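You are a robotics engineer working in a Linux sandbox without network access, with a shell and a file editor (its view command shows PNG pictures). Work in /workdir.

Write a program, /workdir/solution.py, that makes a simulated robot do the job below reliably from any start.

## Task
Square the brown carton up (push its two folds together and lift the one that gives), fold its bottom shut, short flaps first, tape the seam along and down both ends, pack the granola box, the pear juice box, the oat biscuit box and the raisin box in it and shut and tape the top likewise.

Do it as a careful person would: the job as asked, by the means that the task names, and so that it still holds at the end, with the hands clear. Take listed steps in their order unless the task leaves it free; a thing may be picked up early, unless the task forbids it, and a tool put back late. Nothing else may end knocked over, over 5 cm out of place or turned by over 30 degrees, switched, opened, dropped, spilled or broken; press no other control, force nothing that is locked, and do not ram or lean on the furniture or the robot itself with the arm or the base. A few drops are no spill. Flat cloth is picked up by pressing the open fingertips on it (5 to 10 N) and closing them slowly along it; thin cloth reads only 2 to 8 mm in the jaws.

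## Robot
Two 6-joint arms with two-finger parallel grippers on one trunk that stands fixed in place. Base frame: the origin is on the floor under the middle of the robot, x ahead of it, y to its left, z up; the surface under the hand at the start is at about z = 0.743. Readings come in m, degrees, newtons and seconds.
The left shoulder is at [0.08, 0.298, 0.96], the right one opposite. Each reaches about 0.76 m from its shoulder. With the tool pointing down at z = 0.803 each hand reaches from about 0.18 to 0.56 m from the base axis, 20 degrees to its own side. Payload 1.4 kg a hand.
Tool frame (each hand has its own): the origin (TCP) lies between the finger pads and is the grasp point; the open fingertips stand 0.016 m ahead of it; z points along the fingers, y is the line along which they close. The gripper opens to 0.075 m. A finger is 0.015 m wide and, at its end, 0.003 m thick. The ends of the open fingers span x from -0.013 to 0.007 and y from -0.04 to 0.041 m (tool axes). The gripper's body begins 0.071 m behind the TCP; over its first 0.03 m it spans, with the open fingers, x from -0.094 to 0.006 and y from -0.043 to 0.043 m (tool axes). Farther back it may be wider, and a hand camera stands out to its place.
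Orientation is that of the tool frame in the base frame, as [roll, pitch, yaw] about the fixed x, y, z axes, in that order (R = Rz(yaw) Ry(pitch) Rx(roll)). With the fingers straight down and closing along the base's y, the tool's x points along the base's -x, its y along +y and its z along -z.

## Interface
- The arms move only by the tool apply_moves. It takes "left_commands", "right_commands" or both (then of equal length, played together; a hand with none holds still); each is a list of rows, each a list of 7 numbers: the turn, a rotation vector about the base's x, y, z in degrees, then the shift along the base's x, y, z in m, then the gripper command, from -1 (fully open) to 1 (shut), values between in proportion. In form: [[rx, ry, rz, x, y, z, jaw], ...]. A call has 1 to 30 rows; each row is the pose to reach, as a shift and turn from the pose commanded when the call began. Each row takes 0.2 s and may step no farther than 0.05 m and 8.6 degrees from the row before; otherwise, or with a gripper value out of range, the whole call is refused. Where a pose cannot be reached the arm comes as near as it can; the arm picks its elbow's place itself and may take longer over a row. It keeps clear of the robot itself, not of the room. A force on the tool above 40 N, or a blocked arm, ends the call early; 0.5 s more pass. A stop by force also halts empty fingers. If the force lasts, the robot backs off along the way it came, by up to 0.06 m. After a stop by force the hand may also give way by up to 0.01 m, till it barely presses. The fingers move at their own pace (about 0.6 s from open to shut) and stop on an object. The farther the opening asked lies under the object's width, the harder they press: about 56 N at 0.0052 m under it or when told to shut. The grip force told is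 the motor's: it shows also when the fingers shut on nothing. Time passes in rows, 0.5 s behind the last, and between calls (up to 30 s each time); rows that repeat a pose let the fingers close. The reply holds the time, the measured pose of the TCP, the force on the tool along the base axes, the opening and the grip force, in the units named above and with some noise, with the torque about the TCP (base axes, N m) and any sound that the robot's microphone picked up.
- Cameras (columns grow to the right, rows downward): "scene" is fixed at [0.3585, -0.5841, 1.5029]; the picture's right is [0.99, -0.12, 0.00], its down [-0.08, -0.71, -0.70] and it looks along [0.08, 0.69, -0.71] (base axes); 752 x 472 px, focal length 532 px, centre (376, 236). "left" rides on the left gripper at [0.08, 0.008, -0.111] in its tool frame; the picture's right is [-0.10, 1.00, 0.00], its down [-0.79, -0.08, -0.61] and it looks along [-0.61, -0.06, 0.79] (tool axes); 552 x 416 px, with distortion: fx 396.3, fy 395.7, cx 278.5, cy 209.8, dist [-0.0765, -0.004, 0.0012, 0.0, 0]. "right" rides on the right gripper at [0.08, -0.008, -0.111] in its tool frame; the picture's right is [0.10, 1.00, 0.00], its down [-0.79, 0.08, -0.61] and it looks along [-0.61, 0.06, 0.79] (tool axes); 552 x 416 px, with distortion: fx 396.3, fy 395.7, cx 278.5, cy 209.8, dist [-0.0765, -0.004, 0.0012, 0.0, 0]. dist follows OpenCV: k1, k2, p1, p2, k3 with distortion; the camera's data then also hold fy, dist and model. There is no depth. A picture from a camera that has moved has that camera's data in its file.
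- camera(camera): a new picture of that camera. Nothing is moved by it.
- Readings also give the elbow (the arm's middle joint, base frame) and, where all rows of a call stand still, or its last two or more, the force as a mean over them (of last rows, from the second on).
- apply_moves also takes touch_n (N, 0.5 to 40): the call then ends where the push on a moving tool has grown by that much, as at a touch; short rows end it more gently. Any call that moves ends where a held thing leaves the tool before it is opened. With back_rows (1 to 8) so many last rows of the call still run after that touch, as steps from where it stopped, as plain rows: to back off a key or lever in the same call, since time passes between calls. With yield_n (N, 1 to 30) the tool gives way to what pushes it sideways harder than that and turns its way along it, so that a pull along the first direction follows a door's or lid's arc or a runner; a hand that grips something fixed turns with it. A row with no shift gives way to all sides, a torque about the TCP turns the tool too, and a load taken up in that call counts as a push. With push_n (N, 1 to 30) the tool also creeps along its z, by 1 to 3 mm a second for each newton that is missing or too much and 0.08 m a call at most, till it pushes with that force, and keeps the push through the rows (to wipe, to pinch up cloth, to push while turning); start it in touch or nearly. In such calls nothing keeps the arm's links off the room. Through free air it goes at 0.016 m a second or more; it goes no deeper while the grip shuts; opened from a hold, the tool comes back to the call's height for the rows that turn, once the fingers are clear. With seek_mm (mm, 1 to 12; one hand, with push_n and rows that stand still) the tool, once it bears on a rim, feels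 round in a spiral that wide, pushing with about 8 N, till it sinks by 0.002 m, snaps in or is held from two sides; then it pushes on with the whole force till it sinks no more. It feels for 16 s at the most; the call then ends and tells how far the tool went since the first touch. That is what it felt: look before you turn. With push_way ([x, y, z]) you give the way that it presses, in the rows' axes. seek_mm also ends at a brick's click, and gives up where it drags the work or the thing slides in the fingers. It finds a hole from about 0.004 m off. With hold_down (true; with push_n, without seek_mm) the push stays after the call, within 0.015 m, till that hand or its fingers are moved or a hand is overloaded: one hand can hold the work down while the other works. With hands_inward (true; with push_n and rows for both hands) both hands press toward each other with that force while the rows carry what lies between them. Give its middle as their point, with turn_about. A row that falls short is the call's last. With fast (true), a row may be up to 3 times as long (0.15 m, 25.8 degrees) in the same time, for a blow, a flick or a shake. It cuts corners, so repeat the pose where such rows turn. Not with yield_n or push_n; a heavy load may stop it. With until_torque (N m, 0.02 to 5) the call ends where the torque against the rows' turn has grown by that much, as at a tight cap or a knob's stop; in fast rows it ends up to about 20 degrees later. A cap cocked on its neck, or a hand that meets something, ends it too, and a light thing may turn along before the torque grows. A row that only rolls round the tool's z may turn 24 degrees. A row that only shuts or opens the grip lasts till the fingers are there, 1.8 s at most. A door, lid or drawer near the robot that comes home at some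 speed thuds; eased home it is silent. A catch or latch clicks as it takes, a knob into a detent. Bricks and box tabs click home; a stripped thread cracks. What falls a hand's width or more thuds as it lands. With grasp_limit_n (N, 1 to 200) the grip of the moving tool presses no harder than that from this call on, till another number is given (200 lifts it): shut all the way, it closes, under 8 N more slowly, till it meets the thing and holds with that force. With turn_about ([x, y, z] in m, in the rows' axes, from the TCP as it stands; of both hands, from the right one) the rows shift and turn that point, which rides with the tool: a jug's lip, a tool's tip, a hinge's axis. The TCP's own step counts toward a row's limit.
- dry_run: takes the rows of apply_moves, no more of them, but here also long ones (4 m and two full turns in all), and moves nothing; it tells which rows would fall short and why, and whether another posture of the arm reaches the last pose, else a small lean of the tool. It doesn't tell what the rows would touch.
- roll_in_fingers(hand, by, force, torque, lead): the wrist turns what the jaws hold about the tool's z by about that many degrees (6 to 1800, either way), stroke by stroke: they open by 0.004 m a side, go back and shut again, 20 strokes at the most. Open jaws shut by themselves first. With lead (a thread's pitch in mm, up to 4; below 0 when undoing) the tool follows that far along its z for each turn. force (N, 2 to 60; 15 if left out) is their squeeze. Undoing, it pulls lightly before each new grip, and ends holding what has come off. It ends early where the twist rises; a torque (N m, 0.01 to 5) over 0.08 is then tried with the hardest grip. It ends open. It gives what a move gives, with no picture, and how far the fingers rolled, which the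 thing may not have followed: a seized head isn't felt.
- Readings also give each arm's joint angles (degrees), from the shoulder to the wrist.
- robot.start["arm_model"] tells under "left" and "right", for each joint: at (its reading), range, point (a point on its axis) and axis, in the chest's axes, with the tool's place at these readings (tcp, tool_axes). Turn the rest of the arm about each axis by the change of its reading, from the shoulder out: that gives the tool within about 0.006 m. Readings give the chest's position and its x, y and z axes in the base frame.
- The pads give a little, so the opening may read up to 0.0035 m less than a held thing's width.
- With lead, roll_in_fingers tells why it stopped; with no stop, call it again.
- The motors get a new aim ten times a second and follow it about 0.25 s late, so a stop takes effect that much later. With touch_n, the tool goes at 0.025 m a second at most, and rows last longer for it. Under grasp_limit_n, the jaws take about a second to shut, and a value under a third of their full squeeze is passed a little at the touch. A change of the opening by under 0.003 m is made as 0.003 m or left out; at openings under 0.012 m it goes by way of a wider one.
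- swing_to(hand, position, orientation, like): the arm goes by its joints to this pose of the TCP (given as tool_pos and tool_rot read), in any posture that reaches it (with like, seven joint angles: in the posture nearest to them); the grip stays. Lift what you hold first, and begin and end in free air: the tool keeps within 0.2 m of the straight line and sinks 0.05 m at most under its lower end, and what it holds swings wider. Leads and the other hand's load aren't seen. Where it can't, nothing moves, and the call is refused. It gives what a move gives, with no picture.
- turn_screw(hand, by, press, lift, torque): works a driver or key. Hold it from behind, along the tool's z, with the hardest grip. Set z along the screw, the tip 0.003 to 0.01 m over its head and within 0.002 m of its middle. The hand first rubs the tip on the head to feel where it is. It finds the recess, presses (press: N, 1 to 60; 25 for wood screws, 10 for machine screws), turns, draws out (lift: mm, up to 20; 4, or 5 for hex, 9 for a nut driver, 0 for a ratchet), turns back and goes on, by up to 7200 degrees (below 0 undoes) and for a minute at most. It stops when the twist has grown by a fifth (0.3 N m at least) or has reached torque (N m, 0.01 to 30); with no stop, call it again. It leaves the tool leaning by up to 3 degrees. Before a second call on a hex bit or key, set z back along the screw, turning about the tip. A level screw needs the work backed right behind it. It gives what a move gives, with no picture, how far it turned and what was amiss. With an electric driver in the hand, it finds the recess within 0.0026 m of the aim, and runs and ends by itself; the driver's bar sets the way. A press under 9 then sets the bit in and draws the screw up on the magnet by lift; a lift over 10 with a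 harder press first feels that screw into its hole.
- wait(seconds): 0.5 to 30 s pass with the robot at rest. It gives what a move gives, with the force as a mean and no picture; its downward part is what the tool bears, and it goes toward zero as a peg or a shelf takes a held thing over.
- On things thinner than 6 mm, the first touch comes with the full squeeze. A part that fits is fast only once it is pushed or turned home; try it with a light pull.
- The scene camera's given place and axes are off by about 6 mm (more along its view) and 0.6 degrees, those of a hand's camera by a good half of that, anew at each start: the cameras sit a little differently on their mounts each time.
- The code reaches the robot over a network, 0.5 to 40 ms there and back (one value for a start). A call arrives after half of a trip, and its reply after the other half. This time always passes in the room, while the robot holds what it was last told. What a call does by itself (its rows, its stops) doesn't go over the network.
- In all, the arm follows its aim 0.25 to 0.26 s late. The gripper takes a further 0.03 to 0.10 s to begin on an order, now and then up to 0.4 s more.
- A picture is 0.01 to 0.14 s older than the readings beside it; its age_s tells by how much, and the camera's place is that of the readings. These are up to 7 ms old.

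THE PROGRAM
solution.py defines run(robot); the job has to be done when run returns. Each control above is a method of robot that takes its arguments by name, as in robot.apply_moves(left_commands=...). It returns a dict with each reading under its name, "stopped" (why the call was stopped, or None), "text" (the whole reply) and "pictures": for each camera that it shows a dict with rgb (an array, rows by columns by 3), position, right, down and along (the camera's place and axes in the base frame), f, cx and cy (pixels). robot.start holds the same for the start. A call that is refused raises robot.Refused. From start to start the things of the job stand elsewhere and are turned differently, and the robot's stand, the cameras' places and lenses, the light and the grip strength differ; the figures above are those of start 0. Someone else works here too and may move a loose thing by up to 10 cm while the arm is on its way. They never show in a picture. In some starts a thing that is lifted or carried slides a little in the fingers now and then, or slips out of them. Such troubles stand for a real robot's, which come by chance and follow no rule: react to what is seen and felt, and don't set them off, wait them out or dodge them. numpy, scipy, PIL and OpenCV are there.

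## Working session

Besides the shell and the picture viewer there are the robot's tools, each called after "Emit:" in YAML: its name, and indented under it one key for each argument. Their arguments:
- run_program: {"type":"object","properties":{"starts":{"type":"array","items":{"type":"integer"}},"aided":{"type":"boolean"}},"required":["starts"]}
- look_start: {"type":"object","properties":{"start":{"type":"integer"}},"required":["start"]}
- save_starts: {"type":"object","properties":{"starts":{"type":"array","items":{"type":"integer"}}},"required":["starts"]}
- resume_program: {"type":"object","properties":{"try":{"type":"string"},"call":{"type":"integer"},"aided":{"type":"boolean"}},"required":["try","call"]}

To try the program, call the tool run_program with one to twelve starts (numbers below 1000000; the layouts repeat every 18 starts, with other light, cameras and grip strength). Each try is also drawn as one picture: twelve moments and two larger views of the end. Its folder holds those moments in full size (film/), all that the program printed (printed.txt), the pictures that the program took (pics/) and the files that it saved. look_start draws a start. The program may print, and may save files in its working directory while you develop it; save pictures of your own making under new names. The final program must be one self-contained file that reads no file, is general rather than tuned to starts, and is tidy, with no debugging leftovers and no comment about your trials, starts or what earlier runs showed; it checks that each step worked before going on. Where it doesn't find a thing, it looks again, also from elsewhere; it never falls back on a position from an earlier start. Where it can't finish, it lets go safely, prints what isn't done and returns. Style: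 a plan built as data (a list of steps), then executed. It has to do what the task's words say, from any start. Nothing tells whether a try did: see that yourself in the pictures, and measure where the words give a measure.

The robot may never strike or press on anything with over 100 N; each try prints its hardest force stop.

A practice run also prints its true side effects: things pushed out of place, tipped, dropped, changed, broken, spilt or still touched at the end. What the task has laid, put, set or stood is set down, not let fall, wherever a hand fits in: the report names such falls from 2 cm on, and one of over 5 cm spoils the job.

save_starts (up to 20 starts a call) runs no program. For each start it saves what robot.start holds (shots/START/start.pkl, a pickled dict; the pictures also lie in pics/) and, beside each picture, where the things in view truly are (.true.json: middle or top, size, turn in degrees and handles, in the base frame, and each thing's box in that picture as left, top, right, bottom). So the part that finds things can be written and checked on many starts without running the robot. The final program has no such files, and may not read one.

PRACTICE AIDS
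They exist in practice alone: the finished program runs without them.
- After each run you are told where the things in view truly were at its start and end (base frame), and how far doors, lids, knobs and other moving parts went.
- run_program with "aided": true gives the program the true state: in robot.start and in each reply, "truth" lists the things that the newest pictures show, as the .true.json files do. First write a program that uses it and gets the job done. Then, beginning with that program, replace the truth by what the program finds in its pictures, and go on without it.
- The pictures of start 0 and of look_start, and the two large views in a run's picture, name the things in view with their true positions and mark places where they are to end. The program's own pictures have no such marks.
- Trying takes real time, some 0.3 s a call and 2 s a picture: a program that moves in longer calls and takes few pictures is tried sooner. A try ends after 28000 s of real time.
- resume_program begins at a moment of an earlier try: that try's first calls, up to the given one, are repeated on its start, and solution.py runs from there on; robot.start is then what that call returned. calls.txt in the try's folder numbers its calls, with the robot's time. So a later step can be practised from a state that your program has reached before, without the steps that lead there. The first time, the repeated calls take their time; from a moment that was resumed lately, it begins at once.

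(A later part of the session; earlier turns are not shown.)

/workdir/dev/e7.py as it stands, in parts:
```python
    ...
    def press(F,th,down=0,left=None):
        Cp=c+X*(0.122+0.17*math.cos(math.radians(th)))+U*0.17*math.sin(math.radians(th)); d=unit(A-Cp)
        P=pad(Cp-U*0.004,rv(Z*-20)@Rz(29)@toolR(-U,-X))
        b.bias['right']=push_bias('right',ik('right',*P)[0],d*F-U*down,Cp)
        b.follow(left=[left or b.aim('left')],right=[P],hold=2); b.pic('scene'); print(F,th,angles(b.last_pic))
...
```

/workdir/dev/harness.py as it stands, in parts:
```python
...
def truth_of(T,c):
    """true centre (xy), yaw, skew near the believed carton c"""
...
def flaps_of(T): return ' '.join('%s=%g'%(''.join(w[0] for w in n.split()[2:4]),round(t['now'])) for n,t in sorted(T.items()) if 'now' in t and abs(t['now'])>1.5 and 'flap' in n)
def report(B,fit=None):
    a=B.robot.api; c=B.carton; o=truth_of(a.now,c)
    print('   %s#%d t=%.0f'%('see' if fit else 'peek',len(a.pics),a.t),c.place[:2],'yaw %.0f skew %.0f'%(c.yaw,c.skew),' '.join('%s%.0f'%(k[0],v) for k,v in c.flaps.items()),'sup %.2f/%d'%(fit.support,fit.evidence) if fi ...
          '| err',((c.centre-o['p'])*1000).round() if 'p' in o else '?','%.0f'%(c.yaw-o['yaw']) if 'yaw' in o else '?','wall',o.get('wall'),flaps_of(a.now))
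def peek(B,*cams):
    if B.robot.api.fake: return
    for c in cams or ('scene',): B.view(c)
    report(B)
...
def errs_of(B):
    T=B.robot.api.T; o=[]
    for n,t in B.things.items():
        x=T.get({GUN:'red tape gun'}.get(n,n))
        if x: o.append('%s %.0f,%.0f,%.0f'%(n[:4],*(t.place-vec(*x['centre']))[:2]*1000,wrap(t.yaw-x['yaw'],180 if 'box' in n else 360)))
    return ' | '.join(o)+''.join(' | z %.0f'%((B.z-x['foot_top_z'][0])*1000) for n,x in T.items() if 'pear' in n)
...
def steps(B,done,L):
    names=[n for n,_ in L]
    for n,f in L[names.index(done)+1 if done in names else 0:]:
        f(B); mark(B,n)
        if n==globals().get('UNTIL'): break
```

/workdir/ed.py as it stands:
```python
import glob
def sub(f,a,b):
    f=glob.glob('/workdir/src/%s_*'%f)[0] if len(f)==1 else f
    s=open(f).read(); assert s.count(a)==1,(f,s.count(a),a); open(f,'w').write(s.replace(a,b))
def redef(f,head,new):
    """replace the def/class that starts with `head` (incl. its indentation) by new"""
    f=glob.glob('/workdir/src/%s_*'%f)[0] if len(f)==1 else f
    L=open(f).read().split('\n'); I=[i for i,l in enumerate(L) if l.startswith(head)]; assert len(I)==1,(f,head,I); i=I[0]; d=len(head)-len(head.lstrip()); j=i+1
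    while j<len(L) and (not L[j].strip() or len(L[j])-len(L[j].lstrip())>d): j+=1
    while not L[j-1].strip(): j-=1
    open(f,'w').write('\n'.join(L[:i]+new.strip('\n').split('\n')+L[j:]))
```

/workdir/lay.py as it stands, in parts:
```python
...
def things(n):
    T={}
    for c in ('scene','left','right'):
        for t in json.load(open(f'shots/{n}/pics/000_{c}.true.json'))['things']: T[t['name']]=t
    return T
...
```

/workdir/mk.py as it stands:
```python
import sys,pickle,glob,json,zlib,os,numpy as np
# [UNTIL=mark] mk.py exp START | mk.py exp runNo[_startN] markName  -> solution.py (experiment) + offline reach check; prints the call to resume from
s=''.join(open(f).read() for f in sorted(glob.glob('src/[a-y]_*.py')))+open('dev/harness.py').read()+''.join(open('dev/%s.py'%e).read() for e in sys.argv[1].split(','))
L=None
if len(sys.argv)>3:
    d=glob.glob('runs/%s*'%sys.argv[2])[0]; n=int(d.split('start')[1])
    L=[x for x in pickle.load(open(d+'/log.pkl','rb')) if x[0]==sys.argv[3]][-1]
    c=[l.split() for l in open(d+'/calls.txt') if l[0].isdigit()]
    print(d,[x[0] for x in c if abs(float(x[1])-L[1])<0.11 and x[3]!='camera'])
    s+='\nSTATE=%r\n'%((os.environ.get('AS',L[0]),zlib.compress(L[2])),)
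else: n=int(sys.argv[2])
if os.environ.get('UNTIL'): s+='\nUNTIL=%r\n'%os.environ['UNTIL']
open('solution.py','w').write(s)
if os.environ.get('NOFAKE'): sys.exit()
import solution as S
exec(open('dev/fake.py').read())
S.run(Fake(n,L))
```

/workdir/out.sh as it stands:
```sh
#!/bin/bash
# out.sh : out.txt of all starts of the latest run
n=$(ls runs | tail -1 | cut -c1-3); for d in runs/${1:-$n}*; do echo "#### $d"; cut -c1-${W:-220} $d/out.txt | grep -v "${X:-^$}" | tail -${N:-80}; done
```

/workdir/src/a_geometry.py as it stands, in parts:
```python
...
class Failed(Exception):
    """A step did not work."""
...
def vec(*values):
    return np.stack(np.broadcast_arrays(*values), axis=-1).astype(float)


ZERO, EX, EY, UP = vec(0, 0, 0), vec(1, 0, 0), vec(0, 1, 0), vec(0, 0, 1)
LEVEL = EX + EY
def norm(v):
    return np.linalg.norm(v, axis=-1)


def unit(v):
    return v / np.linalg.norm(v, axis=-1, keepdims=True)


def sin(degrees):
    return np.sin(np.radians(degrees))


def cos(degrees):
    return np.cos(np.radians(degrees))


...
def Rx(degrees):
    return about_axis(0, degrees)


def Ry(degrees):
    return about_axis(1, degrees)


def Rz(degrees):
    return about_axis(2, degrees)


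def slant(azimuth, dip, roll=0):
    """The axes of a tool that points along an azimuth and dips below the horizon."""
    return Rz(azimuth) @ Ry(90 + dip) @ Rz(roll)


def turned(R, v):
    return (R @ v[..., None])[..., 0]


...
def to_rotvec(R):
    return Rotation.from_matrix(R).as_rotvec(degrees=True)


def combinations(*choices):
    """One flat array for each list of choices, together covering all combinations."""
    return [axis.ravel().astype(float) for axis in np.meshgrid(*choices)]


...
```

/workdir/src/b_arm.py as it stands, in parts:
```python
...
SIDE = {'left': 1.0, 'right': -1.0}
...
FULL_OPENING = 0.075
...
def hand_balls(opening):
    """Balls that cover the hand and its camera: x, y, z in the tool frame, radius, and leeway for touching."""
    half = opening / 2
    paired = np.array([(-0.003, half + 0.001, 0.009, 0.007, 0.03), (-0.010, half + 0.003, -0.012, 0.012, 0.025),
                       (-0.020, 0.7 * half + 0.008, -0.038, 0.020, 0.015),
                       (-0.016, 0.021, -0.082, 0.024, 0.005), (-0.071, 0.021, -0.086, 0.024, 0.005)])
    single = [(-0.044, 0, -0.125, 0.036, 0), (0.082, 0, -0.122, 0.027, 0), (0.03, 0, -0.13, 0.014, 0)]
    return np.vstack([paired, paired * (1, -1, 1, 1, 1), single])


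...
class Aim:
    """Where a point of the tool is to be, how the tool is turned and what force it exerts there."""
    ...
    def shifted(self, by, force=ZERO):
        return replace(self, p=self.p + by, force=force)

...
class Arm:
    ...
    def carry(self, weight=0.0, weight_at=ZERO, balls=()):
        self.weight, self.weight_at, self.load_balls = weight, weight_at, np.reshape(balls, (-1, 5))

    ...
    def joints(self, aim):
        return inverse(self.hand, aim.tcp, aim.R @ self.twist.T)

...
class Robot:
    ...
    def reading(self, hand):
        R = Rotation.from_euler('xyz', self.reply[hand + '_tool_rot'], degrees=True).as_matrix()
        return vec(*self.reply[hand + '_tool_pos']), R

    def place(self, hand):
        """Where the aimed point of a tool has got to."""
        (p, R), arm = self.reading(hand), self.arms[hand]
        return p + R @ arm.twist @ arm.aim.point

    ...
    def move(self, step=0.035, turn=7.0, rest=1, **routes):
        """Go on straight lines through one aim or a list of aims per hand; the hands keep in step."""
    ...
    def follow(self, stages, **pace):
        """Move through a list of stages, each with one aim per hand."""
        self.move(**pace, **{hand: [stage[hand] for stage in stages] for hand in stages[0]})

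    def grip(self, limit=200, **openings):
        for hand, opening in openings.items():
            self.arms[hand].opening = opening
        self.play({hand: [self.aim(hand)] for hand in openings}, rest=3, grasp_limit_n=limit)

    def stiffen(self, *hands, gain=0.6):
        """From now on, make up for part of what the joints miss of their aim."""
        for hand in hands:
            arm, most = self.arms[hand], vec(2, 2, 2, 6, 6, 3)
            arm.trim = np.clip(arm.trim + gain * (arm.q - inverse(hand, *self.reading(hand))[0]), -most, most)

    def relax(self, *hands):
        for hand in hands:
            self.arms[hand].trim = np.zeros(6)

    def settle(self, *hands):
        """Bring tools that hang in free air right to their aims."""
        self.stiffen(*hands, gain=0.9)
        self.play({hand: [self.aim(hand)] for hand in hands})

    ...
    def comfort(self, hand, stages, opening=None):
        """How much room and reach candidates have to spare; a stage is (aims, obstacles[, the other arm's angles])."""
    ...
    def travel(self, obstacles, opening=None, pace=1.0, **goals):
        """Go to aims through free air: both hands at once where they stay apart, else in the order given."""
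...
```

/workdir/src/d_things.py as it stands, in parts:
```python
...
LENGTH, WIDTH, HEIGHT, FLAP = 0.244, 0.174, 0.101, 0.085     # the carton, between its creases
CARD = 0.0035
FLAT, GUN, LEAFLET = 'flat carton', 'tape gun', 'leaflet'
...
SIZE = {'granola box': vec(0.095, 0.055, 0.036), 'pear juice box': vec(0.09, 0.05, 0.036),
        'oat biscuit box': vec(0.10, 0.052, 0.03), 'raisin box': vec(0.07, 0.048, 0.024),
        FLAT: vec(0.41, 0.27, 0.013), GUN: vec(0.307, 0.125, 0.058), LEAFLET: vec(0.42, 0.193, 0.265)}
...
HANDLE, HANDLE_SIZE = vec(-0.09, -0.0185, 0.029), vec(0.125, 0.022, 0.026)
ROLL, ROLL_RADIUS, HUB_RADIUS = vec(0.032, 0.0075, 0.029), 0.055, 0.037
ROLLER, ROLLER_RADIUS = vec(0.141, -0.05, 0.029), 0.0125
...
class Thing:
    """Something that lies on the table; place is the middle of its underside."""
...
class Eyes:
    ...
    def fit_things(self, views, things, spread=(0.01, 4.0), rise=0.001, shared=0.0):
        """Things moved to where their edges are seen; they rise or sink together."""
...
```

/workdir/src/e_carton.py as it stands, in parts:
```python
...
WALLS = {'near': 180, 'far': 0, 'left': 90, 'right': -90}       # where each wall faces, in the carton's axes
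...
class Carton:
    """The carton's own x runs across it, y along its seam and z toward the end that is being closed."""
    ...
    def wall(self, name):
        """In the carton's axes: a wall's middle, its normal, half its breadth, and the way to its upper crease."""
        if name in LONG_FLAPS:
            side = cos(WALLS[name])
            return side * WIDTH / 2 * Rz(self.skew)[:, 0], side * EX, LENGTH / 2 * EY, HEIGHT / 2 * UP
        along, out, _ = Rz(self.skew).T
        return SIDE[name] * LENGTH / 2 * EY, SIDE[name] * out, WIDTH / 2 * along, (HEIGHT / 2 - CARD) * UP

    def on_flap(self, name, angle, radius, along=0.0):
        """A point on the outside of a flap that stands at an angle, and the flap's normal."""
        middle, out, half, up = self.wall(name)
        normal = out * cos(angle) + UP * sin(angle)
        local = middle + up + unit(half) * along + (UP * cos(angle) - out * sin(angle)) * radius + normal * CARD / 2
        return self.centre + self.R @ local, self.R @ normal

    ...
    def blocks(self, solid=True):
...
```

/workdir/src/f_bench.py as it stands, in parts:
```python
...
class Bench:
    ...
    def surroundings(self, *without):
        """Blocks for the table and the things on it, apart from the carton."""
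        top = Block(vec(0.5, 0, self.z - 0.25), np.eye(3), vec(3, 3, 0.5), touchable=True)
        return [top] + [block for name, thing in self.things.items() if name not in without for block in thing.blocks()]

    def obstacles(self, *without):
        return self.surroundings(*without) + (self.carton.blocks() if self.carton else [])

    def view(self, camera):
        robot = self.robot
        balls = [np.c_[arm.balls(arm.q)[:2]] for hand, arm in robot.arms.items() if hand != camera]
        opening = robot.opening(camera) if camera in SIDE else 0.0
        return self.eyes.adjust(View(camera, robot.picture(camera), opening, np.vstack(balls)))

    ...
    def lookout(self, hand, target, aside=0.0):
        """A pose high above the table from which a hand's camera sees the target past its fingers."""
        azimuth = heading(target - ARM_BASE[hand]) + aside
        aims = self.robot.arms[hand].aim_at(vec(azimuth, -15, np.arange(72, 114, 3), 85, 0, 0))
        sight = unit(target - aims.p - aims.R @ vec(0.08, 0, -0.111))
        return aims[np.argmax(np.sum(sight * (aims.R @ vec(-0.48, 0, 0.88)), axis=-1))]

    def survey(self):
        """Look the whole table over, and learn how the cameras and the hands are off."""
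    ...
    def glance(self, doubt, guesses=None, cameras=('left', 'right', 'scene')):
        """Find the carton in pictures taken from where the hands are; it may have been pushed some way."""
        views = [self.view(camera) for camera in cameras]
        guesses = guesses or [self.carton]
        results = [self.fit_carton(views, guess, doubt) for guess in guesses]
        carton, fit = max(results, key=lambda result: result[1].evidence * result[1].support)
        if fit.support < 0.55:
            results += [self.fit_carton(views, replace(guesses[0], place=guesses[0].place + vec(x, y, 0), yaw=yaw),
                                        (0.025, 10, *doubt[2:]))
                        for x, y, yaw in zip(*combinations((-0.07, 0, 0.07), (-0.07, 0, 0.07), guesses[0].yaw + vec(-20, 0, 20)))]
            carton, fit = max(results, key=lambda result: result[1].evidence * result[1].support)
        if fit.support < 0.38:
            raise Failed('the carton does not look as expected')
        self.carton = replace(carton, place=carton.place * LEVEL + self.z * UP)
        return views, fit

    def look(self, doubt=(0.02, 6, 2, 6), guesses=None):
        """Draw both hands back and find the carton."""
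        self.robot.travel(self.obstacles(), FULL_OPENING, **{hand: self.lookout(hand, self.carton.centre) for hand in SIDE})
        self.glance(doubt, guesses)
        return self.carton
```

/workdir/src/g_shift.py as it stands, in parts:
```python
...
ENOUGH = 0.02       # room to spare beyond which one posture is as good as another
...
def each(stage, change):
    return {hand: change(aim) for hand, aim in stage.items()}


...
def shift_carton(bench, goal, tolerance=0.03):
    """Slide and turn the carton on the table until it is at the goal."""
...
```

View /workdir/v/a.png

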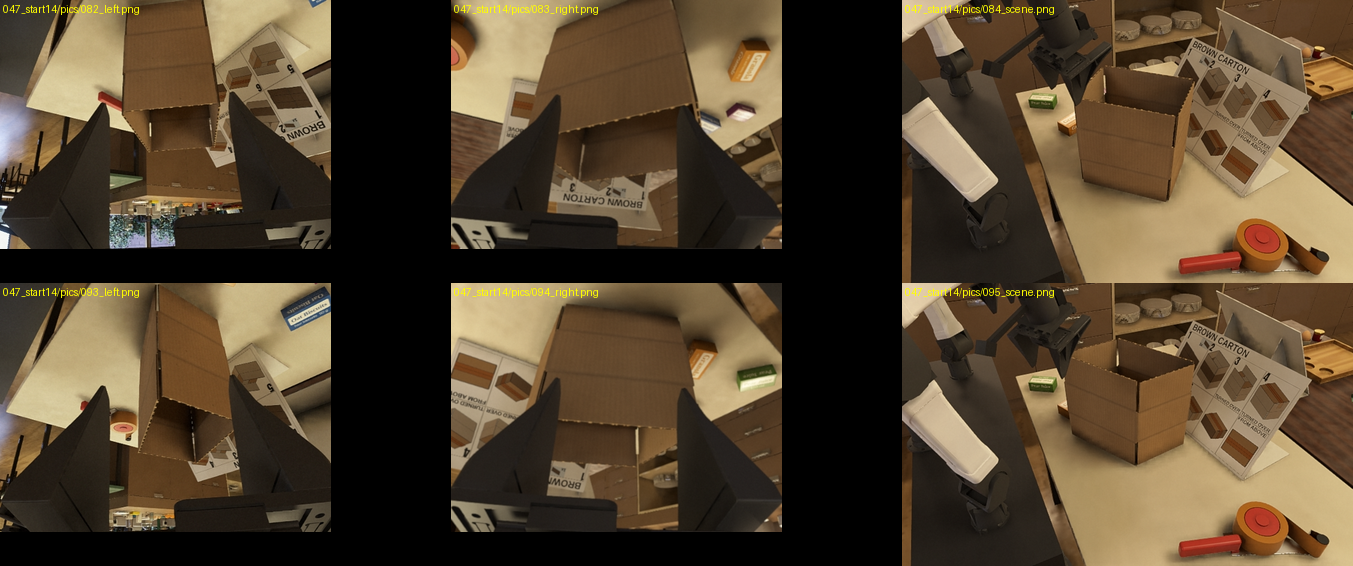

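```bash
cd /workdir && python3 - <<'E'
from ed import *
sub('b','''(-0.010, half + 0.003, -0.012, 0.012, 0.025),
                       (-0.020, 0.7 * half + 0.008, -0.038, 0.020, 0.015),
                       (-0.016, 0.021, -0.082, 0.024, 0.005), (-0.071, 0.021, -0.086, 0.024, 0.005)])''','''(-0.010, half + 0.003, -0.012, 0.012, 0.014),
                       (-0.020, 0.7 * half + 0.008, -0.038, 0.020, 0.007),
                       (-0.016, 0.021, -0.082, 0.024, 0), (-0.071, 0.021, -0.086, 0.024, 0)])''')
sub('f','fit.support < 0.55:','fit.support < (0.6 if carton.flat else 0.45):')
E
cat > src/i_fold.py <<'E'


# ---------------------------------------------------------------- folding the flaps

def astride(carton, angle, roll, force=0.0, gap=0.003, opening=FULL_OPENING):
    """Both open hands astride the near long flap, the inner finger of each on a short flap."""
    stage = {}
    for hand, side in SIDE.items():
        spot, normal = carton.on_flap(hand, angle, 0.066 - 0.017 * np.clip(angle / 100, 0, 1), -0.037)
        stage[hand] = Aim(spot + gap * normal, Rz(carton.yaw) @ slant(-68 * side, 27, -roll * side),
                          carton.R[:, 0] * 2 * (roll > 40) - force * normal, vec(-0.003, side * (opening / 2 + 0.002), 0.014))
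    return stage


def fold_short_flaps(bench):
    """Fold both short flaps in; then roll the hands, so that the near long flap comes over and keeps them down."""
    robot, carton = bench.robot, bench.carton
    start = min(0, carton.flaps['left'], carton.flaps['right'])
    robot.travel(bench.obstacles(), FULL_OPENING, **astride(carton, start, 20, gap=0.045))
    robot.move(step=0.015, rest=0, **astride(carton, start, 20, gap=0.012))
    robot.follow([astride(carton, angle, 20 + max(0, angle) / 7, 4 if angle < 20 else 5) for angle in np.linspace(start, 108, 7)],
                 step=0.01)
    for roll, opening in ((45, FULL_OPENING), (70, FULL_OPENING), (85, 0.065), (85, 0.055), (85, 0.045)):
        for arm in robot.arms.values():
            arm.opening = opening
        robot.move(step=0.01, turn=5, rest=12 if opening < 0.05 else 1, **astride(carton, 108, roll, 7, opening=opening))
        peek(bench, 'scene')
    robot.grip(left=0.065, right=0.065)
    held = astride(carton, 95, 85, opening=0.065)
    robot.follow([held, each(held, lambda aim: aim.shifted(-0.1 * aim.R[:, 2]))], step=0.012)
    bench.carton = carton.folded(left=86.0, right=86.0, near=40.0)
    bench.look((0.015, 5, 2, 10))


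def on_long_flaps(bench, carton, stages):
    """For a list of (near angle, far angle): the left fingertips on the far flap, the right ones on the near."""
    swivel, dip, roll = combinations(range(-75, 76, 15), range(15, 66, 10), range(-90, 91, 30))
    result = [{} for _ in stages]
    for hand, name in (('left', 'far'), ('right', 'near')):
        tests = []
        for (near, far), stage in zip(stages, result):
            folded = carton.folded(near=near, far=far)
            angle, radius = folded.flaps[name], 0.068 - 0.018 * (name == 'near') * min(1, (near - far) / 30)
            spot, normal = carton.on_flap(name, angle, radius)
            other = bench.robot.arms['left'].joints(stage['left'])[0] if stage else None
            aims = Aim(spot + 0.002 * normal, slant(carton.yaw + WALLS[name] + 180 + swivel, dip + 0.15 * angle, roll),
                       -normal * 0.375 / radius)
            tests.append((aims, bench.surroundings() + folded.blocks(), other))
        spare = bench.robot.comfort(hand, tests[::3], 0.0)
        best = np.argmax(np.minimum(spare, ENOUGH) - (np.abs(swivel) + np.abs(dip - 35)) / 30000)
        for stage, (aims, *_) in zip(result, tests):
            stage[hand] = aims[best]
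        print(hand, spare[best], swivel[best], dip[best], roll[best])
    return result


def fold_long_flaps(bench):
    """Push both long flaps down against each other and crease them."""
    robot, carton = bench.robot, bench.carton
    near, far = carton.flaps['near'], carton.flaps['far']
    angles = [(max(a, near, min(60, near + a - far)), a) for a in far + (90 - far) * vec(0, .04, .11, .22, .35, .5, .66, .83, .97, 1)]
    stages = on_long_flaps(bench, carton, angles)
    robot.travel(bench.obstacles(), 0.0, **each(stages[0], lambda aim: aim.shifted(-0.035 * unit(aim.force))))
    robot.move(step=0.015, rest=0, **each(stages[0], lambda aim: aim.shifted(-0.008 * unit(aim.force))))
    for stage in stages[1:-1]:
        robot.move(step=0.008, **stage)
        robot.stiffen(*SIDE)
        peek(bench, 'scene')
    for arm in robot.arms.values():
        arm.trim /= 2
    robot.move(rest=14, **each(stages[-1], lambda aim: replace(aim, force=-10 * UP)))
    peek(bench, 'scene', 'left', 'right')
    robot.relax(*SIDE)
    robot.follow([{hand: replace(stages[-1][hand], p=carton.on_flap(name, angle, 0.068)[0], force=ZERO)
                   for hand, name in (('left', 'far'), ('right', 'near'))} for angle in range(90, 10, -15)])
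    bench.carton = carton.folded(near=52.0, far=52.0, left=88.0, right=88.0)
    bench.look((0.015, 5, 2, 8))
E
cat > src/j_handle.py <<'E'


# ---------------------------------------------------------------- picking things up and putting them down

@dataclass
class Grasp:
    """The tool's pose in the frame of the thing that it holds."""
    p: np.ndarray
    R: np.ndarray

    def on(self, place, yaw):
        return Aim(place + turned(Rz(yaw), self.p), Rz(yaw) @ self.R, point=ZERO)

    def in_tool(self, point):
        return (point - self.p) @ self.R


def jaws_for(name):
    """How wide the jaws read on a thing, how far they open for it and how hard they may press."""
    if name == GUN:
        return HANDLE_SIZE[1], 0.06, 200
    return SIZE[name][1] - 0.003, FULL_OPENING, 12


def load_of(name, grasp):
    """A held thing's weight, its centre of mass and the balls that cover it, in the tool frame."""
    if name == GUN:
        balls = [(ROLL, 0.06, 0.015), (ROLLER + vec(-0.016, 0.01, 0), 0.034, 0.04),
                 (HANDLE - 0.04 * EX, 0.025, 0.02), (HANDLE + 0.01 * EX, 0.025, 0.02)]
        weight, middle = 3.5, vec(0.02, 0, ROLL[2])
    else:
        length, width, height = SIZE[name]
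        balls = [(vec(x * (length - height), y * (width - height), height) / 2, height / 2 + 0.002, 0.025)
                 for x in (-1, 0, 1) for y in (-1, 1)]
        weight, middle = 0.8, height / 2 * UP
    return weight, grasp.in_tool(middle), [(*grasp.in_tool(centre), radius, leeway) for centre, radius, leeway in balls]


def pick_up(bench, hand, name, grasp):
    """Look at a thing closely, take it with a grasp and lift it off the table."""
    robot, thing = bench.robot, bench.things[name]
    width, opening, squeeze = jaws_for(name)
    aim = grasp.on(thing.place, thing.yaw)
    robot.travel(bench.obstacles(), opening, **{hand: hover_over(bench, hand, aim)})
    seen = bench.find(name, hand)
    if norm(seen.place - thing.place) > 0.03 or abs(seen.yaw - thing.yaw) > 15:
        raise Failed(f'the {name} has been moved')
    aim = grasp.on(seen.place, seen.yaw)
    robot.move(**{hand: aim.shifted(0.045 * UP - 0.01 * aim.R[:, 2])})
    robot.settle(hand)
    robot.move(step=0.012, **{hand: aim})
    robot.grip(squeeze, **{hand: 0.0})
    if abs(robot.opening(hand) - width) > 0.005:
        raise Failed(f'the {name} does not sit in the jaws')
    robot.arms[hand].carry(*load_of(name, grasp))
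    robot.move(step=0.02, **{hand: aim.shifted(0.055 * UP - 0.01 * aim.R[:, 2])})


def hover_over(bench, hand, aim):
    """A pose near a grasp from which the hand's camera sees what is to be grasped."""
    rise, back, lean = combinations((0.07, 0.1, 0.13), (0, 0.03, 0.06, 0.09), range(-30, 31, 10))
    aims = Aim(aim.p + rise[:, None] * UP + back[:, None] * unit(aim.R[:, 0] * LEVEL), aim.R @ Ry(lean), point=ZERO)
    sight = unit(aim.p - aims.p - aims.R @ CAMERA)
    off_centre = norm(sight - aims.R @ vec(-0.5, 0, 0.866))
    spare = bench.robot.comfort(hand, [(aims, bench.obstacles())], FULL_OPENING)
    return aims[np.argmax(np.minimum(spare, ENOUGH) - 0.03 * off_centre - 0.1 * np.abs(rise - 0.1))]


def put_down(bench, hand, grasp, goal):
    """Set the held thing down as `goal` and let it go."""
    robot, aim = bench.robot, grasp.on(goal.place, goal.yaw)
    above = aim.shifted(0.055 * UP - 0.01 * aim.R[:, 2])
    robot.travel(bench.obstacles(goal.name), pace=0.7, **{hand: above})
    robot.settle(hand)
    robot.move(step=0.008, rest=2, **{hand: aim.shifted(-0.002 * UP)})
    robot.arms[hand].carry()
    bench.things[goal.name] = goal
    robot.grip(**{hand: jaws_for(goal.name)[1]})
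    robot.move(**{hand: above})
E
cat > src/k_tape.py <<'E'


# ---------------------------------------------------------------- taping

FETCHING = Grasp(vec(-0.08, HANDLE[1], 0.025), Ry(170))             # easy on the gun as it is found
TAPING = Grasp(vec(-0.06, HANDLE[1], 0.025), Ry(170) @ Rz(180))     # the only one with which the roller gets round
HANGING = np.array([[0, 0, -1], [0, -1, 0], [-1, 0, 0]])            # the gun's axes over a seam that runs along y
TAPE_DOWN = 0.06                                                    # how far the roller goes down each end


def roller_at(carton, along, down, bearing, lean, force=0.0, gap=0.0):
    """The aim for the roller on the seam; it lies off the carton by `bearing` from straight up."""
    normal = carton.R @ vec(0, sin(bearing), cos(bearing))
    spot = carton.at(0, along * (LENGTH + CARD) / 2, (HEIGHT + CARD) / 2 - down) + (ROLLER_RADIUS + gap) * normal
    return Aim(spot, carton.R @ Rx(lean) @ HANGING @ TAPING.R, -force * normal, TAPING.in_tool(ROLLER))


# The roller's way as (along, down, bearing, lean, force): up one end and onto the seam; then on and down the other.
FIRST_HALF = [(-1, TAPE_DOWN, -90, 40, 5.5), (-1, 0.03, -90, 40, 5.5), (-1, 0.004, -90, 40, 5.5), (-1, 0, -60, 30, 6),
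              (-1, 0, -30, 20, 6), (-0.95, 0, 0, 10, 7), (-0.7, 0, 0, 0, 7), (-0.4, 0, 0, 0, 7), (-0.1, 0, 0, 0, 7)]
SECOND_HALF = [(0.2, 0, 0, 0, 7), (0.5, 0, 0, 0, 7), (0.75, 0, 0, -5, 7), (0.97, 0, 0, -20, 7), (1, 0, 30, -35, 6.5),
               (1, 0, 60, -48, 6), (1, 0.002, 90, -52, 5.5), (1, 0.03, 90, -52, 5.5), (1, TAPE_DOWN, 90, -52, 5.5)]


class Roller:
    """Runs the roller along the carton: it gives way across the surface and keeps to its line along it."""

    def __init__(self, bench):
        self.bench, self.felt, self.trim = bench, ZERO, ZERO

    def run(self, marks):
        robot = self.bench.robot
        for mark in marks:
            aim = roller_at(self.bench.carton, *mark)
            robot.move(step=0.007, turn=5, right=aim.shifted(self.felt + self.trim, aim.force))
            normal, miss = unit(aim.force), robot.place('right') - aim.p - self.felt
            if mark[2] % 90 == 0:
                self.felt = self.felt + 0.6 * np.clip(miss @ normal, -0.01, 0.01) * normal
            self.trim = self.trim - 0.6 * miss
            self.trim = np.clip(self.trim - (self.trim @ normal) * normal, -0.025, 0.025)
            roller_report(self, mark, miss)


def fetch_gun(bench):
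    """Lay the gun where the right hand can take it for taping."""
    pick_up(bench, 'right', GUN, FETCHING)
    put_down(bench, 'right', FETCHING, bench.stations['gun'])


def tape_seam(bench):
    robot, carton = bench.robot, bench.carton
    pick_up(bench, 'right', GUN, TAPING)
    robot.travel(bench.obstacles(GUN), pace=0.8, right=roller_at(carton, *FIRST_HALF[0][:4], gap=0.04))
    robot.settle('right')
    mark(bench, 'gun')
    hold_and_tape(bench)


def hold_and_tape(bench):
    robot, carton = bench.robot, bench.carton
    both = Aim(carton.at(0, 0.085, HEIGHT / 2 + CARD), slant(carton.yaw - 90, 55))
    robot.travel(bench.obstacles(GUN), FULL_OPENING, left=both.shifted(0.08 * UP))
    robot.move(step=0.01, left=[both.shifted(0.025 * UP, -10 * UP), both.shifted(ZERO, -18 * UP)])
    bench.carton = carton = carton.folded(**dict.fromkeys(WALLS, 90.0))
    peek(bench, 'left', 'scene')
    roller = Roller(bench)
    roller.run(FIRST_HALF[:1] + FIRST_HALF)
    edge = Aim(carton.at(0.07, 0.05, HEIGHT / 2 + CARD), slant(carton.yaw - 150, 25, -70))
    robot.move(left=both.shifted(0.04 * UP))
    robot.travel(bench.obstacles(GUN), 0.0, left=edge.shifted(0.035 * UP))
    robot.move(step=0.01, left=[edge.shifted(0.004 * UP), edge.shifted(ZERO, -15 * UP)])
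    roller.run(SECOND_HALF)
    robot.move(step=0.012, right=roller_at(carton, *SECOND_HALF[-1][:4], gap=0.035))
    robot.move(left=edge.shifted(0.04 * UP))
    robot.travel(bench.obstacles(GUN), FULL_OPENING, left=bench.lookout('left', carton.centre, 45))
    put_down(bench, 'right', TAPING, bench.things[GUN])
    bench.look()
E
python3 - <<'E'
from ed import *
sub('b',"TRUNK = ","CAMERA = vec(0.08, 0, -0.111)\nTRUNK = ")
sub('f',"aims.R @ vec(0.08, 0, -0.111)","aims.R @ CAMERA")
open('src/f_bench.py','a').write('''
    def find(self, name, hand):
        """Find a thing in a picture from where a hand is."""
        views = [self.view(hand), self.view('scene')]
        (thing,), fit = self.eyes.fit_things(views, [self.things[name]], (0.012, 6))
        self.things[name] = replace(thing, place=thing.place * LEVEL + self.z * UP)
        print('   find', name, round(fit.support, 2), errs_of(self))
        return self.things[name]
''')
open('dev/harness.py','a').write('''
def roller_report(r,m,miss):
    B=r.bench; a=B.robot.api
    if a.fake: return
    if m[2]%90==0: B.view('left'); B.view('scene')
    R=B.carton.R; o=truth_of(a.now,B.carton); mm=lambda v:(v@R*1000).round().astype(int); g=a.now.get('red tape gun'); p,Rr=B.robot.reading('right')
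    print('   roll',m[:4],'miss',mm(miss),'felt',mm(r.felt),'trim',mm(r.trim),'carton moved',mm(o['p']-B.carton.centre) if 'p' in o else '','%.0f'%(o.get('yaw',np.nan)-B.carton.yaw),
          'gun',mm(vec(*g['centre'])-p-Rr@B.robot.arms['right'].twist@TAPING.in_tool(vec(0,0,.029))) if g else '',flaps_of(a.now))
''')
E
cat > dev/h1.py <<'E'
def canon(B):
    B.survey(); print(errs_of(B)); report(B); print({h:to_rotvec(a.twist).round(1) for h,a in B.robot.arms.items()}); stations(B)
def stations(B):
    at=lambda x,y,yaw=0: Carton(vec(x,y,B.z),yaw)
    B.stations=dict(squaring=at(.45,-.2),folding=at(.42,-.06),taping=at(.45,-.15,45),gun=Thing(GUN,vec(.42,-.45,B.z),55))
def main(B,done):
    stations(B)
    if done=='gun': hold_and_tape(B); done='tape'; mark(B,done)
    steps(B,done,[('survey',canon),('square',square_up),('stand',stand_up),('shorts',fold_short_flaps),('turn',lambda B:shift_carton(B,B.stations['taping'])),('longs',fold_long_flaps),('fetch',fetch_gun),('tape',tape_seam)])
E
python3 mk.py h1 047_start14 stand
```

```text
runs/047_start14 ['55']
kinematics ok, cpu 2
```

Emit:
resume_program:
  try: "047_start14"
  call: 55
  aided: true

```text
start 14: the program ran to its end; ended at 116 s after 10 calls; force stops 0; side effects: bp carton left bottom is still touched; bp carton right bottom is still touched; bp carton front bottom is still touched; picture: runs/048_start14/film.png
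truly, at the start (base frame, m): brown carton middle [0.406, -0.132, 0.732], turned -104.0 degrees; granola box middle [0.365, 0.134, 0.749], turned 25.0 degrees; brown carton inside top [0.362, -0.121, 0.819], turned -104.0 degrees; pear juice box middle [0.308, 0.313, 0.749], turned 147.0 degrees; oat biscuit box middle [0.606, 0.206, 0.746], turned 83.0 degrees; raisin box middle [0.521, 0.278, 0.743], turned 93.0 degrees; brown carton left bottom flap middle [0.327, -0.076, 0.739], turned to 0.0 degrees (shut 90.0, open 0.0); brown carton front bottom flap middle [0.315, -0.109, 0.732], turned to 0.0 degrees (shut 90.0, open 0.0); brown carton left wall middle [0.414, -0.098, 0.739], turned to 2.0 degrees (shut 90.0, open 0.0); brown carton back bottom flap middle [0.272, -0.274, 0.742], turned to 0.0 degrees (shut 90.0, open 0.0); brown carton right bottom flap middle [0.267, -0.309, 0.735], turned to -0.0 degrees (shut 90.0, open 0.0); brown carton back wall middle [0.363, -0.297, 0.742], turned to 178.0 degrees (shut 90.0, open 0.0); brown carton left top flap middle [0.502, -0.121, 0.739], turned to 0.0 degrees (shut 90.0, open 0.0); brown carton front top flap middle [0.497, -0.156, 0.732], turned to 0.0 degrees (shut 90.0, open 0.0); brown carton right wall middle [0.355, -0.331, 0.735], turned to 2.0 degrees (shut 90.0, open 0.0); brown carton back top flap middle [0.454, -0.32, 0.742], turned to 0.0 degrees (shut 90.0, open 0.0)
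truly, at the end (base frame, m): brown carton middle [0.359, -0.068, 0.868], turned -89.0 degrees; granola box middle [0.365, 0.134, 0.749], turned 25.0 degrees; pear juice box middle [0.308, 0.313, 0.749], turned 147.0 degrees; oat biscuit box middle [0.606, 0.206, 0.746], turned 83.0 degrees; raisin box middle [0.521, 0.278, 0.743], turned 93.0 degrees; brown carton front bottom flap middle [0.388, -0.068, 0.95], turned to 42.5 degrees (shut 90.0, open 0.0); brown carton right bottom flap middle [0.448, -0.148, 0.907], turned to 99.4 degrees (shut 90.0, open 0.0); brown carton left bottom flap middle [0.444, 0.011, 0.906], turned to 101.1 degrees (shut 90.0, open 0.0); brown carton right wall middle [0.448, -0.19, 0.867], turned to 88.9 degrees (shut 90.0, open 0.0); brown carton back bottom flap middle [0.532, -0.069, 0.961], turned to 1.0 degrees (shut 90.0, open 0.0); brown carton back wall middle [0.533, -0.069, 0.867], turned to 91.1 degrees (shut 90.0, open 0.0); brown carton right top flap middle [0.447, -0.19, 0.777], turned to -0.0 degrees (shut 90.0, open 0.0); brown carton front top flap middle [0.358, -0.068, 0.774], turned to -1.4 degrees (shut 90.0, open 0.0); leaflet middle [0.734, -0.142, 0.863], turned -84.0 degrees
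truly, parts that move: brown carton left bottom flap turns from 90 (shut) to 0 (open) degrees: 0 at the start, 0 to 107.5 on the way, 101.1 at the end; brown carton front bottom flap turns from 90 (shut) to 0 (open) degrees: 0 at the start, 0 to 43.2 on the way, 42.5 at the end; brown carton left wall turns from 90 (shut) to 0 (open) degrees: 2 at the start, 2 to 135 on the way, 88.9 at the end; brown carton back bottom flap turns from 90 (shut) to 0 (open) degrees: 0 at the start, -7.7 to 8 on the way, 1 at the end; brown carton right bottom flap turns from 90 (shut) to 0 (open) degrees: -0 at the start, -0 to 102.3 on the way, 99.4 at the end; brown carton back wall turns from 90 (shut) to 0 (open) degrees: 178 at the start, 45 to 178 on the way, 91.1 at the end; brown carton left top flap turns from 90 (shut) to 0 (open) degrees: 0 at the start, 0 to 0 on the way, 0 at the end; brown carton front top flap turns from 90 (shut) to 0 (open) degrees: 0 at the start, -4.9 to 2.8 on the way, -1.4 at the end
```

```bash
cd /workdir && ./out.sh
```

```text
#### runs/048_start14
   peek#1 t=111 [ 0.422 -0.06 ] yaw 3 skew -0 n2 f1 l-1 r-0  | err [-19.   9.   1.] 0 wall 88.2 fb=12 ft=-5 lb=108 rb=102
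   peek#2 t=113 [ 0.422 -0.06 ] yaw 3 skew -0 n2 f1 l-1 r-0  | err [-23.   8.   1.] 1 wall 88.5 fb=30 ft=-5 lb=103 rb=102
   !! 114.6 apply_moves ['stopped in row 4 (right hand): the held thing left the tool; the commanded pose is now the measured one']
  File "solution.py", line 1310, in fold_short_flaps
    robot.move(step=0.01, turn=5, rest=12 if opening < 0.05 else 1, **astride(carton, 108, roll, 7, opening=opening))
  File "solution.py", line 353, in move
    self.play(paths, rest)
  File "solution.py", line 331, in play
    raise Failed(f'the arms stopped short: {reason}')
<run_path>.Failed: the arms stopped short: stopped in row 4 (right hand): the held thing left the tool; the commanded pose is now the measured one
== mark end 116.0 cpu 0
```

```bash
cd /workdir && python3 - <<'E'
from ed import *
redef('i','def astride','''
def astride(carton, angle, roll, force=0.0, gap=0.003):
    """Both open hands astride the near long flap, the inner finger of each on a short flap."""
    stage = {}
    for hand, side in SIDE.items():
        spot, normal = carton.on_flap(hand, angle, 0.066 - 0.017 * np.clip(angle / 100, 0, 1), -0.033)
        stage[hand] = Aim(spot + gap * normal, Rz(carton.yaw) @ slant(-68 * side, 27, -roll * side),
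                          -force * normal, vec(-0.003, side * (FULL_OPENING / 2 + 0.002), 0.014))
    return stage
''')
redef('i','def fold_short_flaps','''
def fold_short_flaps(bench):
    """Fold both short flaps in; then roll the hands, so that the near long flap comes over and keeps them down."""
    robot, carton = bench.robot, bench.carton
    start = min(0, carton.flaps['left'], carton.flaps['right'])
    robot.travel(bench.obstacles(), FULL_OPENING, **astride(carton, start, 20, gap=0.045))
    robot.move(step=0.015, rest=0, **astride(carton, start, 20, gap=0.012))
    robot.follow([astride(carton, angle, 20 + max(0, angle) / 7, 4 if angle < 20 else 5) for angle in np.linspace(start, 108, 7)],
                 step=0.01)
    peek(bench, 'scene')
    robot.follow([astride(carton, angle, roll, 7) for angle, roll in ((108, 50), (110, 70), (114, 85))], step=0.01, turn=5)
    peek(bench, 'scene', 'left', 'right')
    robot.grip(left=0.04, right=0.04)
    robot.wait(2.5)
    peek(bench, 'scene', 'left', 'right')
    robot.grip(left=FULL_OPENING, right=FULL_OPENING)
    held = astride(carton, 95, 85)
    robot.follow([held, each(held, lambda aim: aim.shifted(-0.1 * aim.R[:, 2]))], step=0.012)
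    bench.carton = carton.folded(left=86.0, right=86.0, near=40.0)
    bench.look((0.015, 5, 2, 10))
''')
sub('b','''    def stiffen(''','''    def wait(self, seconds):
        self.reply = self.api.wait(seconds=seconds)

    def stiffen(''')
E
python3 mk.py h1 047_start14 stand
```

```text
runs/047_start14 ['55']
kinematics ok, cpu 2
```

Emit:
resume_program:
  try: "047_start14"
  call: 55
  aided: true

```text
start 14: the program ran to its end; ended at 288 s after 147 calls; force stops 0; side effects: bp granola on the floor; picture: runs/049_start14/film.png
truly, at the start (base frame, m): brown carton middle [0.406, -0.132, 0.732], turned -104.0 degrees; granola box middle [0.365, 0.134, 0.749], turned 25.0 degrees; brown carton inside top [0.362, -0.121, 0.819], turned -104.0 degrees; pear juice box middle [0.308, 0.313, 0.749], turned 147.0 degrees; oat biscuit box middle [0.606, 0.206, 0.746], turned 83.0 degrees; raisin box middle [0.521, 0.278, 0.743], turned 93.0 degrees; brown carton left bottom flap middle [0.327, -0.076, 0.739], turned to 0.0 degrees (shut 90.0, open 0.0); brown carton front bottom flap middle [0.315, -0.109, 0.732], turned to 0.0 degrees (shut 90.0, open 0.0); brown carton left wall middle [0.414, -0.098, 0.739], turned to 2.0 degrees (shut 90.0, open 0.0); brown carton back bottom flap middle [0.272, -0.274, 0.742], turned to 0.0 degrees (shut 90.0, open 0.0); brown carton right bottom flap middle [0.267, -0.309, 0.735], turned to -0.0 degrees (shut 90.0, open 0.0); brown carton back wall middle [0.363, -0.297, 0.742], turned to 178.0 degrees (shut 90.0, open 0.0); brown carton left top flap middle [0.502, -0.121, 0.739], turned to 0.0 degrees (shut 90.0, open 0.0); brown carton front top flap middle [0.497, -0.156, 0.732],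 turned to 0.0 degrees (shut 90.0, open 0.0); brown carton right wall middle [0.355, -0.331, 0.735], turned to 2.0 degrees (shut 90.0, open 0.0); brown carton back top flap middle [0.454, -0.32, 0.742], turned to 0.0 degrees (shut 90.0, open 0.0)
truly, at the end (base frame, m): brown carton middle [0.449, 0.093, 0.867], turned -34.0 degrees; granola box middle [0.295, 0.579, 0.009], turned 178.0 degrees; brown carton inside top [0.498, 0.165, 0.912], turned -34.0 degrees; pear juice box middle [0.308, 0.313, 0.749], turned 147.0 degrees; oat biscuit box middle [0.658, 0.201, 0.746], turned 107.0 degrees; brown carton front bottom flap middle [0.443, 0.085, 0.96], turned to -14.3 degrees (shut 90.0, open 0.0); brown carton left bottom flap middle [0.431, 0.212, 0.915], turned to 87.9 degrees (shut 90.0, open 0.0); brown carton left wall middle [0.395, 0.235, 0.867], turned to 91.4 degrees (shut 90.0, open 0.0); brown carton back bottom flap middle [0.528, 0.219, 0.953], turned to 35.7 degrees (shut 90.0, open 0.0); brown carton right bottom flap middle [0.561, 0.122, 0.918], turned to 83.9 degrees (shut 90.0, open 0.0); brown carton left top flap middle [0.395, 0.234, 0.777], turned to 1.1 degrees (shut 90.0, open 0.0); brown carton back wall middle [0.542, 0.24, 0.867], turned to 88.6 degrees (shut 90.0, open 0.0); brown carton front top flap middle [0.449, 0.094, 0.773], turned to 0.2 degrees (shut 90.0, open 0.0); red tape gun middle [0.432, -0.443, 0.76], turned 55.0 degrees
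truly, parts that move: brown carton left bottom flap turns from 90 (shut) to 0 (open) degrees: 0 at the start, 0 to 108.1 on the way, 87.9 at the end; brown carton front bottom flap turns from 90 (shut) to 0 (open) degrees: 0 at the start, -42.8 to 51.4 on the way, -14.3 at the end; brown carton left wall turns from 90 (shut) to 0 (open) degrees: 2 at the start, 2 to 92.1 on the way, 91.4 at the end; brown carton back bottom flap turns from 90 (shut) to 0 (open) degrees: 0 at the start, 0 to 90.3 on the way, 35.7 at the end; brown carton right bottom flap turns from 90 (shut) to 0 (open) degrees: -0 at the start, -0 to 125.2 on the way, 83.9 at the end; brown carton back wall turns from 90 (shut) to 0 (open) degrees: 178 at the start, 87.8 to 178 on the way, 88.6 at the end; brown carton left top flap turns from 90 (shut) to 0 (open) degrees: 0 at the start, 0 to 1.1 on the way, 1.1 at the end; brown carton front top flap turns from 90 (shut) to 0 (open) degrees: 0 at the start, -12.8 to 5.4 on the way, 0.2 at the end
```

```bash
cd /workdir && ./out.sh
```

```text
#### runs/049_start14
   peek#1 t=110 [ 0.422 -0.06 ] yaw 3 skew -0 n2 f1 l-1 r-0  | err [-14.   7.   1.] -0 wall 88.6 fb=8 ft=-2 lb=108 rb=95
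   peek#4 t=113 [ 0.422 -0.06 ] yaw 3 skew -0 n2 f1 l-1 r-0  | err [-17.   6.   1.] -0 wall 88.2 fb=44 ft=-3 lb=100 rb=100
   peek#7 t=118 [ 0.422 -0.06 ] yaw 3 skew -0 n2 f1 l-1 r-0  | err [-20.   6.  -8.] 4 wall 90.0 fb=51 lb=94 rb=95
   see#10 t=126 [ 0.425 -0.069] yaw -1 skew 0 n26 f0 l85 r84 sup 0.52/143 | err [-1.  1.  1.] 0 wall 90.3 fb=25 lb=84 rb=85
== mark shorts 126.3 cpu 0
   see#13 t=144 [ 0.449 -0.148] yaw 43 skew 0 n25 f0 l82 r86 sup 0.62/165 | err [-0. -0.  1.] -0 wall 90.3 fb=24 lb=83 rb=85
== mark turn 143.6 cpu 1
left 0.018299592508917273 60.0 35.0 -60.0
right 0.021033805610351883 -15.0 15.0 0.0
   peek#14 t=150 [ 0.449 -0.148] yaw 43 skew 0 n25 f0 l82 r86  | err [-5. -4.  1.] -1 wall 90.3 bb=10 fb=26 ft=-2 lb=84 rb=85
   peek#15 t=151 [ 0.449 -0.148] yaw 43 skew 0 n25 f0 l82 r86  | err [-8. -5.  1.] -1 wall 90.3 bb=12 fb=27 ft=-2 lb=84 rb=85
   peek#16 t=152 [ 0.449 -0.148] yaw 43 skew 0 n25 f0 l82 r86  | err [-16.  -7.   1.] -2 wall 90.3 bb=22 bt=2 fb=29 ft=-4 lb=84 rb=86
   peek#17 t=154 [ 0.449 -0.148] yaw 43 skew 0 n25 f0 l82 r86  | err [-16.  -7.   1.] -2 wall 90.1 bb=43 bt=2 fb=48 ft=-4 lb=87 rb=87
   peek#18 t=155 [ 0.449 -0.148] yaw 43 skew 0 n25 f0 l82 r86  | err [-18. -11.   1.] -3 wall 90.0 bb=54 bt=3 fb=51 ft=-6 lb=88 rb=88
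   peek#19 t=156 [ 0.449 -0.148] yaw 43 skew 0 n25 f0 l82 r86  | err [-21. -16.   1.] -3 wall 90.1 bb=75 bt=6 fb=51 ft=-6 lb=89 rb=89
   peek#20 t=158 [ 0.449 -0.148] yaw 43 skew 0 n25 f0 l82 r86  | err [-41. -42.   1.] -4 wall 89.9 bb=57 bt=4 fb=30 ft=-3 lb=88 rb=88
   peek#21 t=159 [ 0.449 -0.148] yaw 43 skew 0 n25 f0 l82 r86  | err [-49. -46.   1.] -4 wall 89.9 bb=60 bt=5 fb=28 ft=-2 lb=88 rb=88
   peek#24 t=162 [ 0.449 -0.148] yaw 43 skew 0 n25 f0 l82 r86  | err [-49. -45.   1.] -4 wall 89.9 bb=60 bt=4 fb=28 ft=-2 lb=88 rb=88
   see#27 t=168 [ 0.492 -0.093] yaw 52 skew -0 n29 f61 l84 r88 sup 0.57/140 | err [-1. -3.  1.] -0 wall 89.6 bb=33 fb=27 lb=85 rb=86
== mark longs 168.3 cpu 2
   find tape gun 0.79 gran -2,-4,-0 | pear -1,-3,-0 | oat  -2,-8,-2 | rais -1,-6,-3 | tape 0,-3,-0 | leaf -10,-6,0 | z 2
== mark fetch 188.7 cpu 2
   find tape gun 0.84 gran -2,-4,-0 | pear -1,-3,-0 | oat  -2,-8,-2 | rais -1,-6,-3 | tape -4,2,0 | leaf -10,-6,0 | z 2
== mark gun 208.1 cpu 2
   peek#33 t=213 [ 0.492 -0.093] yaw 52 skew -0 n90 f90 l90 r90  | err [ 2. -4.  1.] -0 wall 89.9 bb=19 fb=19 ft=2 lb=82 rb=82
   roll (-1, 0.06, -90, 40) miss [-4  8 -7] felt [0 5 0] trim [2 0 4] carton moved [ 2  4 -1] 0 gun [ 0 -6 -2] bb=19 fb=19 ft=2 lb=82 rb=82
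   roll (-1, 0.06, -90, 40) miss [-3  3 -7] felt [0 6 0] trim [4 0 8] carton moved [ 2  4 -1] 0 gun [-1 -6 -2] bb=19 fb=19 ft=2 lb=82 rb=82
   roll (-1, 0.03, -90, 40) miss [0 2 1] felt [0 8 0] trim [4 0 8] carton moved [ 2  4 -1] 0 gun [-1 -6 -3] bb=19 fb=19 ft=2 lb=82 rb=82
   roll (-1, 0.004, -90, 40) miss [ 2  0 -8] felt [0 8 0] trim [ 3  0 13] carton moved [ 2  4 -1] 0 gun [-1 -6 -3] bb=19 fb=19 ft=2 lb=82 rb=82
   roll (-1, 0, -60, 30) miss [-1 32  7] felt [0 8 0] trim [ 4 -1 -2] carton moved  nan gun  
   roll (-1, 0, -30, 20) miss [-4 43 -9] felt [0 8 0] trim [  6 -19 -11] carton moved  nan gun  
   roll (-0.95, 0, 0, 10) miss [ -6  26 -26] felt [ 0  8 -6] trim [  5 -28   0] carton moved [ 2  4 -1] 0 gun [ 1  3 -1] bb=19 fb=19 ft=2 lb=82 rb=118
   roll (-0.7, 0, 0, 0) miss [-17  20 -40] felt [  0   8 -12] trim [  5 -27   0] carton moved [ 1  4 -1] 0 gun [ 1  4 -4] bb=19 fb=19 ft=2 lb=82 rb=125
   roll (-0.4, 0, 0, 0) miss [-19  12 -43] felt [  0   8 -18] trim [  9 -25   0] carton moved [ 1  4 -1] 0 gun [ 0  2 -4] bb=19 fb=19 ft=2 lb=82 rb=120
   roll (-0.1, 0, 0, 0) miss [-21   6 -47] felt [  0   8 -24] trim [ 15 -20   0] carton moved [ 1  4 -1] 0 gun [-1  1 -5] bb=19 fb=19 ft=2 lb=82 rb=109
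   roll (0.2, 0, 0, 0) miss [ -8 -11 -44] felt [  0   8 -30] trim [ 20 -13   0] carton moved [55  7 -1] -18 gun [ 1  0 -7] bb=90 fb=13 lb=90 rb=109
   roll (0.5, 0, 0, 0) miss [ -1 -14 -43] felt [  0   8 -36] trim [20 -5  0] carton moved [52 11 -1] -20 gun [ 1 -2 -7] bb=90 fb=11 lb=90 rb=103
   roll (0.75, 0, 0, -5) miss [ -6 -33 -39] felt [  0   8 -42] trim [22 13  0] carton moved [44 20 -1] -25 gun [ 0 -4 -9] bb=90 fb=6 lb=90 rb=101
   roll (0.97, 0, 0, -20) miss [-19 -53 -24] felt [  0   8 -48] trim [10 27  0] carton moved [36 35  3] -26 gun [-1 -9 -9] bb=90 fb=-7 ft=5 lb=90 rb=91
   roll (1, 0, 30, -35) miss [-32 -36 -10] felt [  0   8 -48] trim [ 14  23 -20] carton moved  nan gun  
   roll (1, 0, 60, -48) miss [-25 -52   6] felt [  0   8 -48] trim [ 19  16 -25] carton moved  nan gun  
   roll (1, 0.002, 90, -52) miss [-19 -55  18] felt [  0   2 -48] trim [ 31   0 -25] carton moved [22 70  0] -41 gun [ 4 -9 -6] bb=90 fb=-32 ft=2 lb=90 rb=90
   roll (1, 0.03, 90, -52) miss [  5 -63  41] felt [  0  -4 -48] trim [ 28   0 -25] carton moved [36 57 -3] -41 gun [ 5 -6 -5] bb=90 fb=-33 ft=-10 lb=92 rb=90
   roll (1, 0.06, 90, -52) miss [ 19 -58  66] felt [  0 -10 -48] trim [ 16   0 -25] carton moved [39 54 -4] -41 gun [ 3 -7 -3] bb=90 fb=-35 ft=-13 lb=95 rb=90
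   !! 268.9 apply_moves ['heard: thud']
   peek#66 t=288 [ 0.492 -0.093] yaw 52 skew -0 n90 f90 l90 r90  | err [  -3. -259.    1.] -4 wall 91.4 bb=36 fb=-14 lb=88 rb=84
  File "solution.py", line 1086, in look
    self.glance(doubt, guesses)
  File "solution.py", line 1593, in _g
    try: views,fit=_glance(B,*a,**k)
  File "solution.py", line 1079, in glance
    raise Failed('the carton does not look as expected')
<run_path>.Failed: the carton does not look as expected
== mark end 287.7 cpu 5
```

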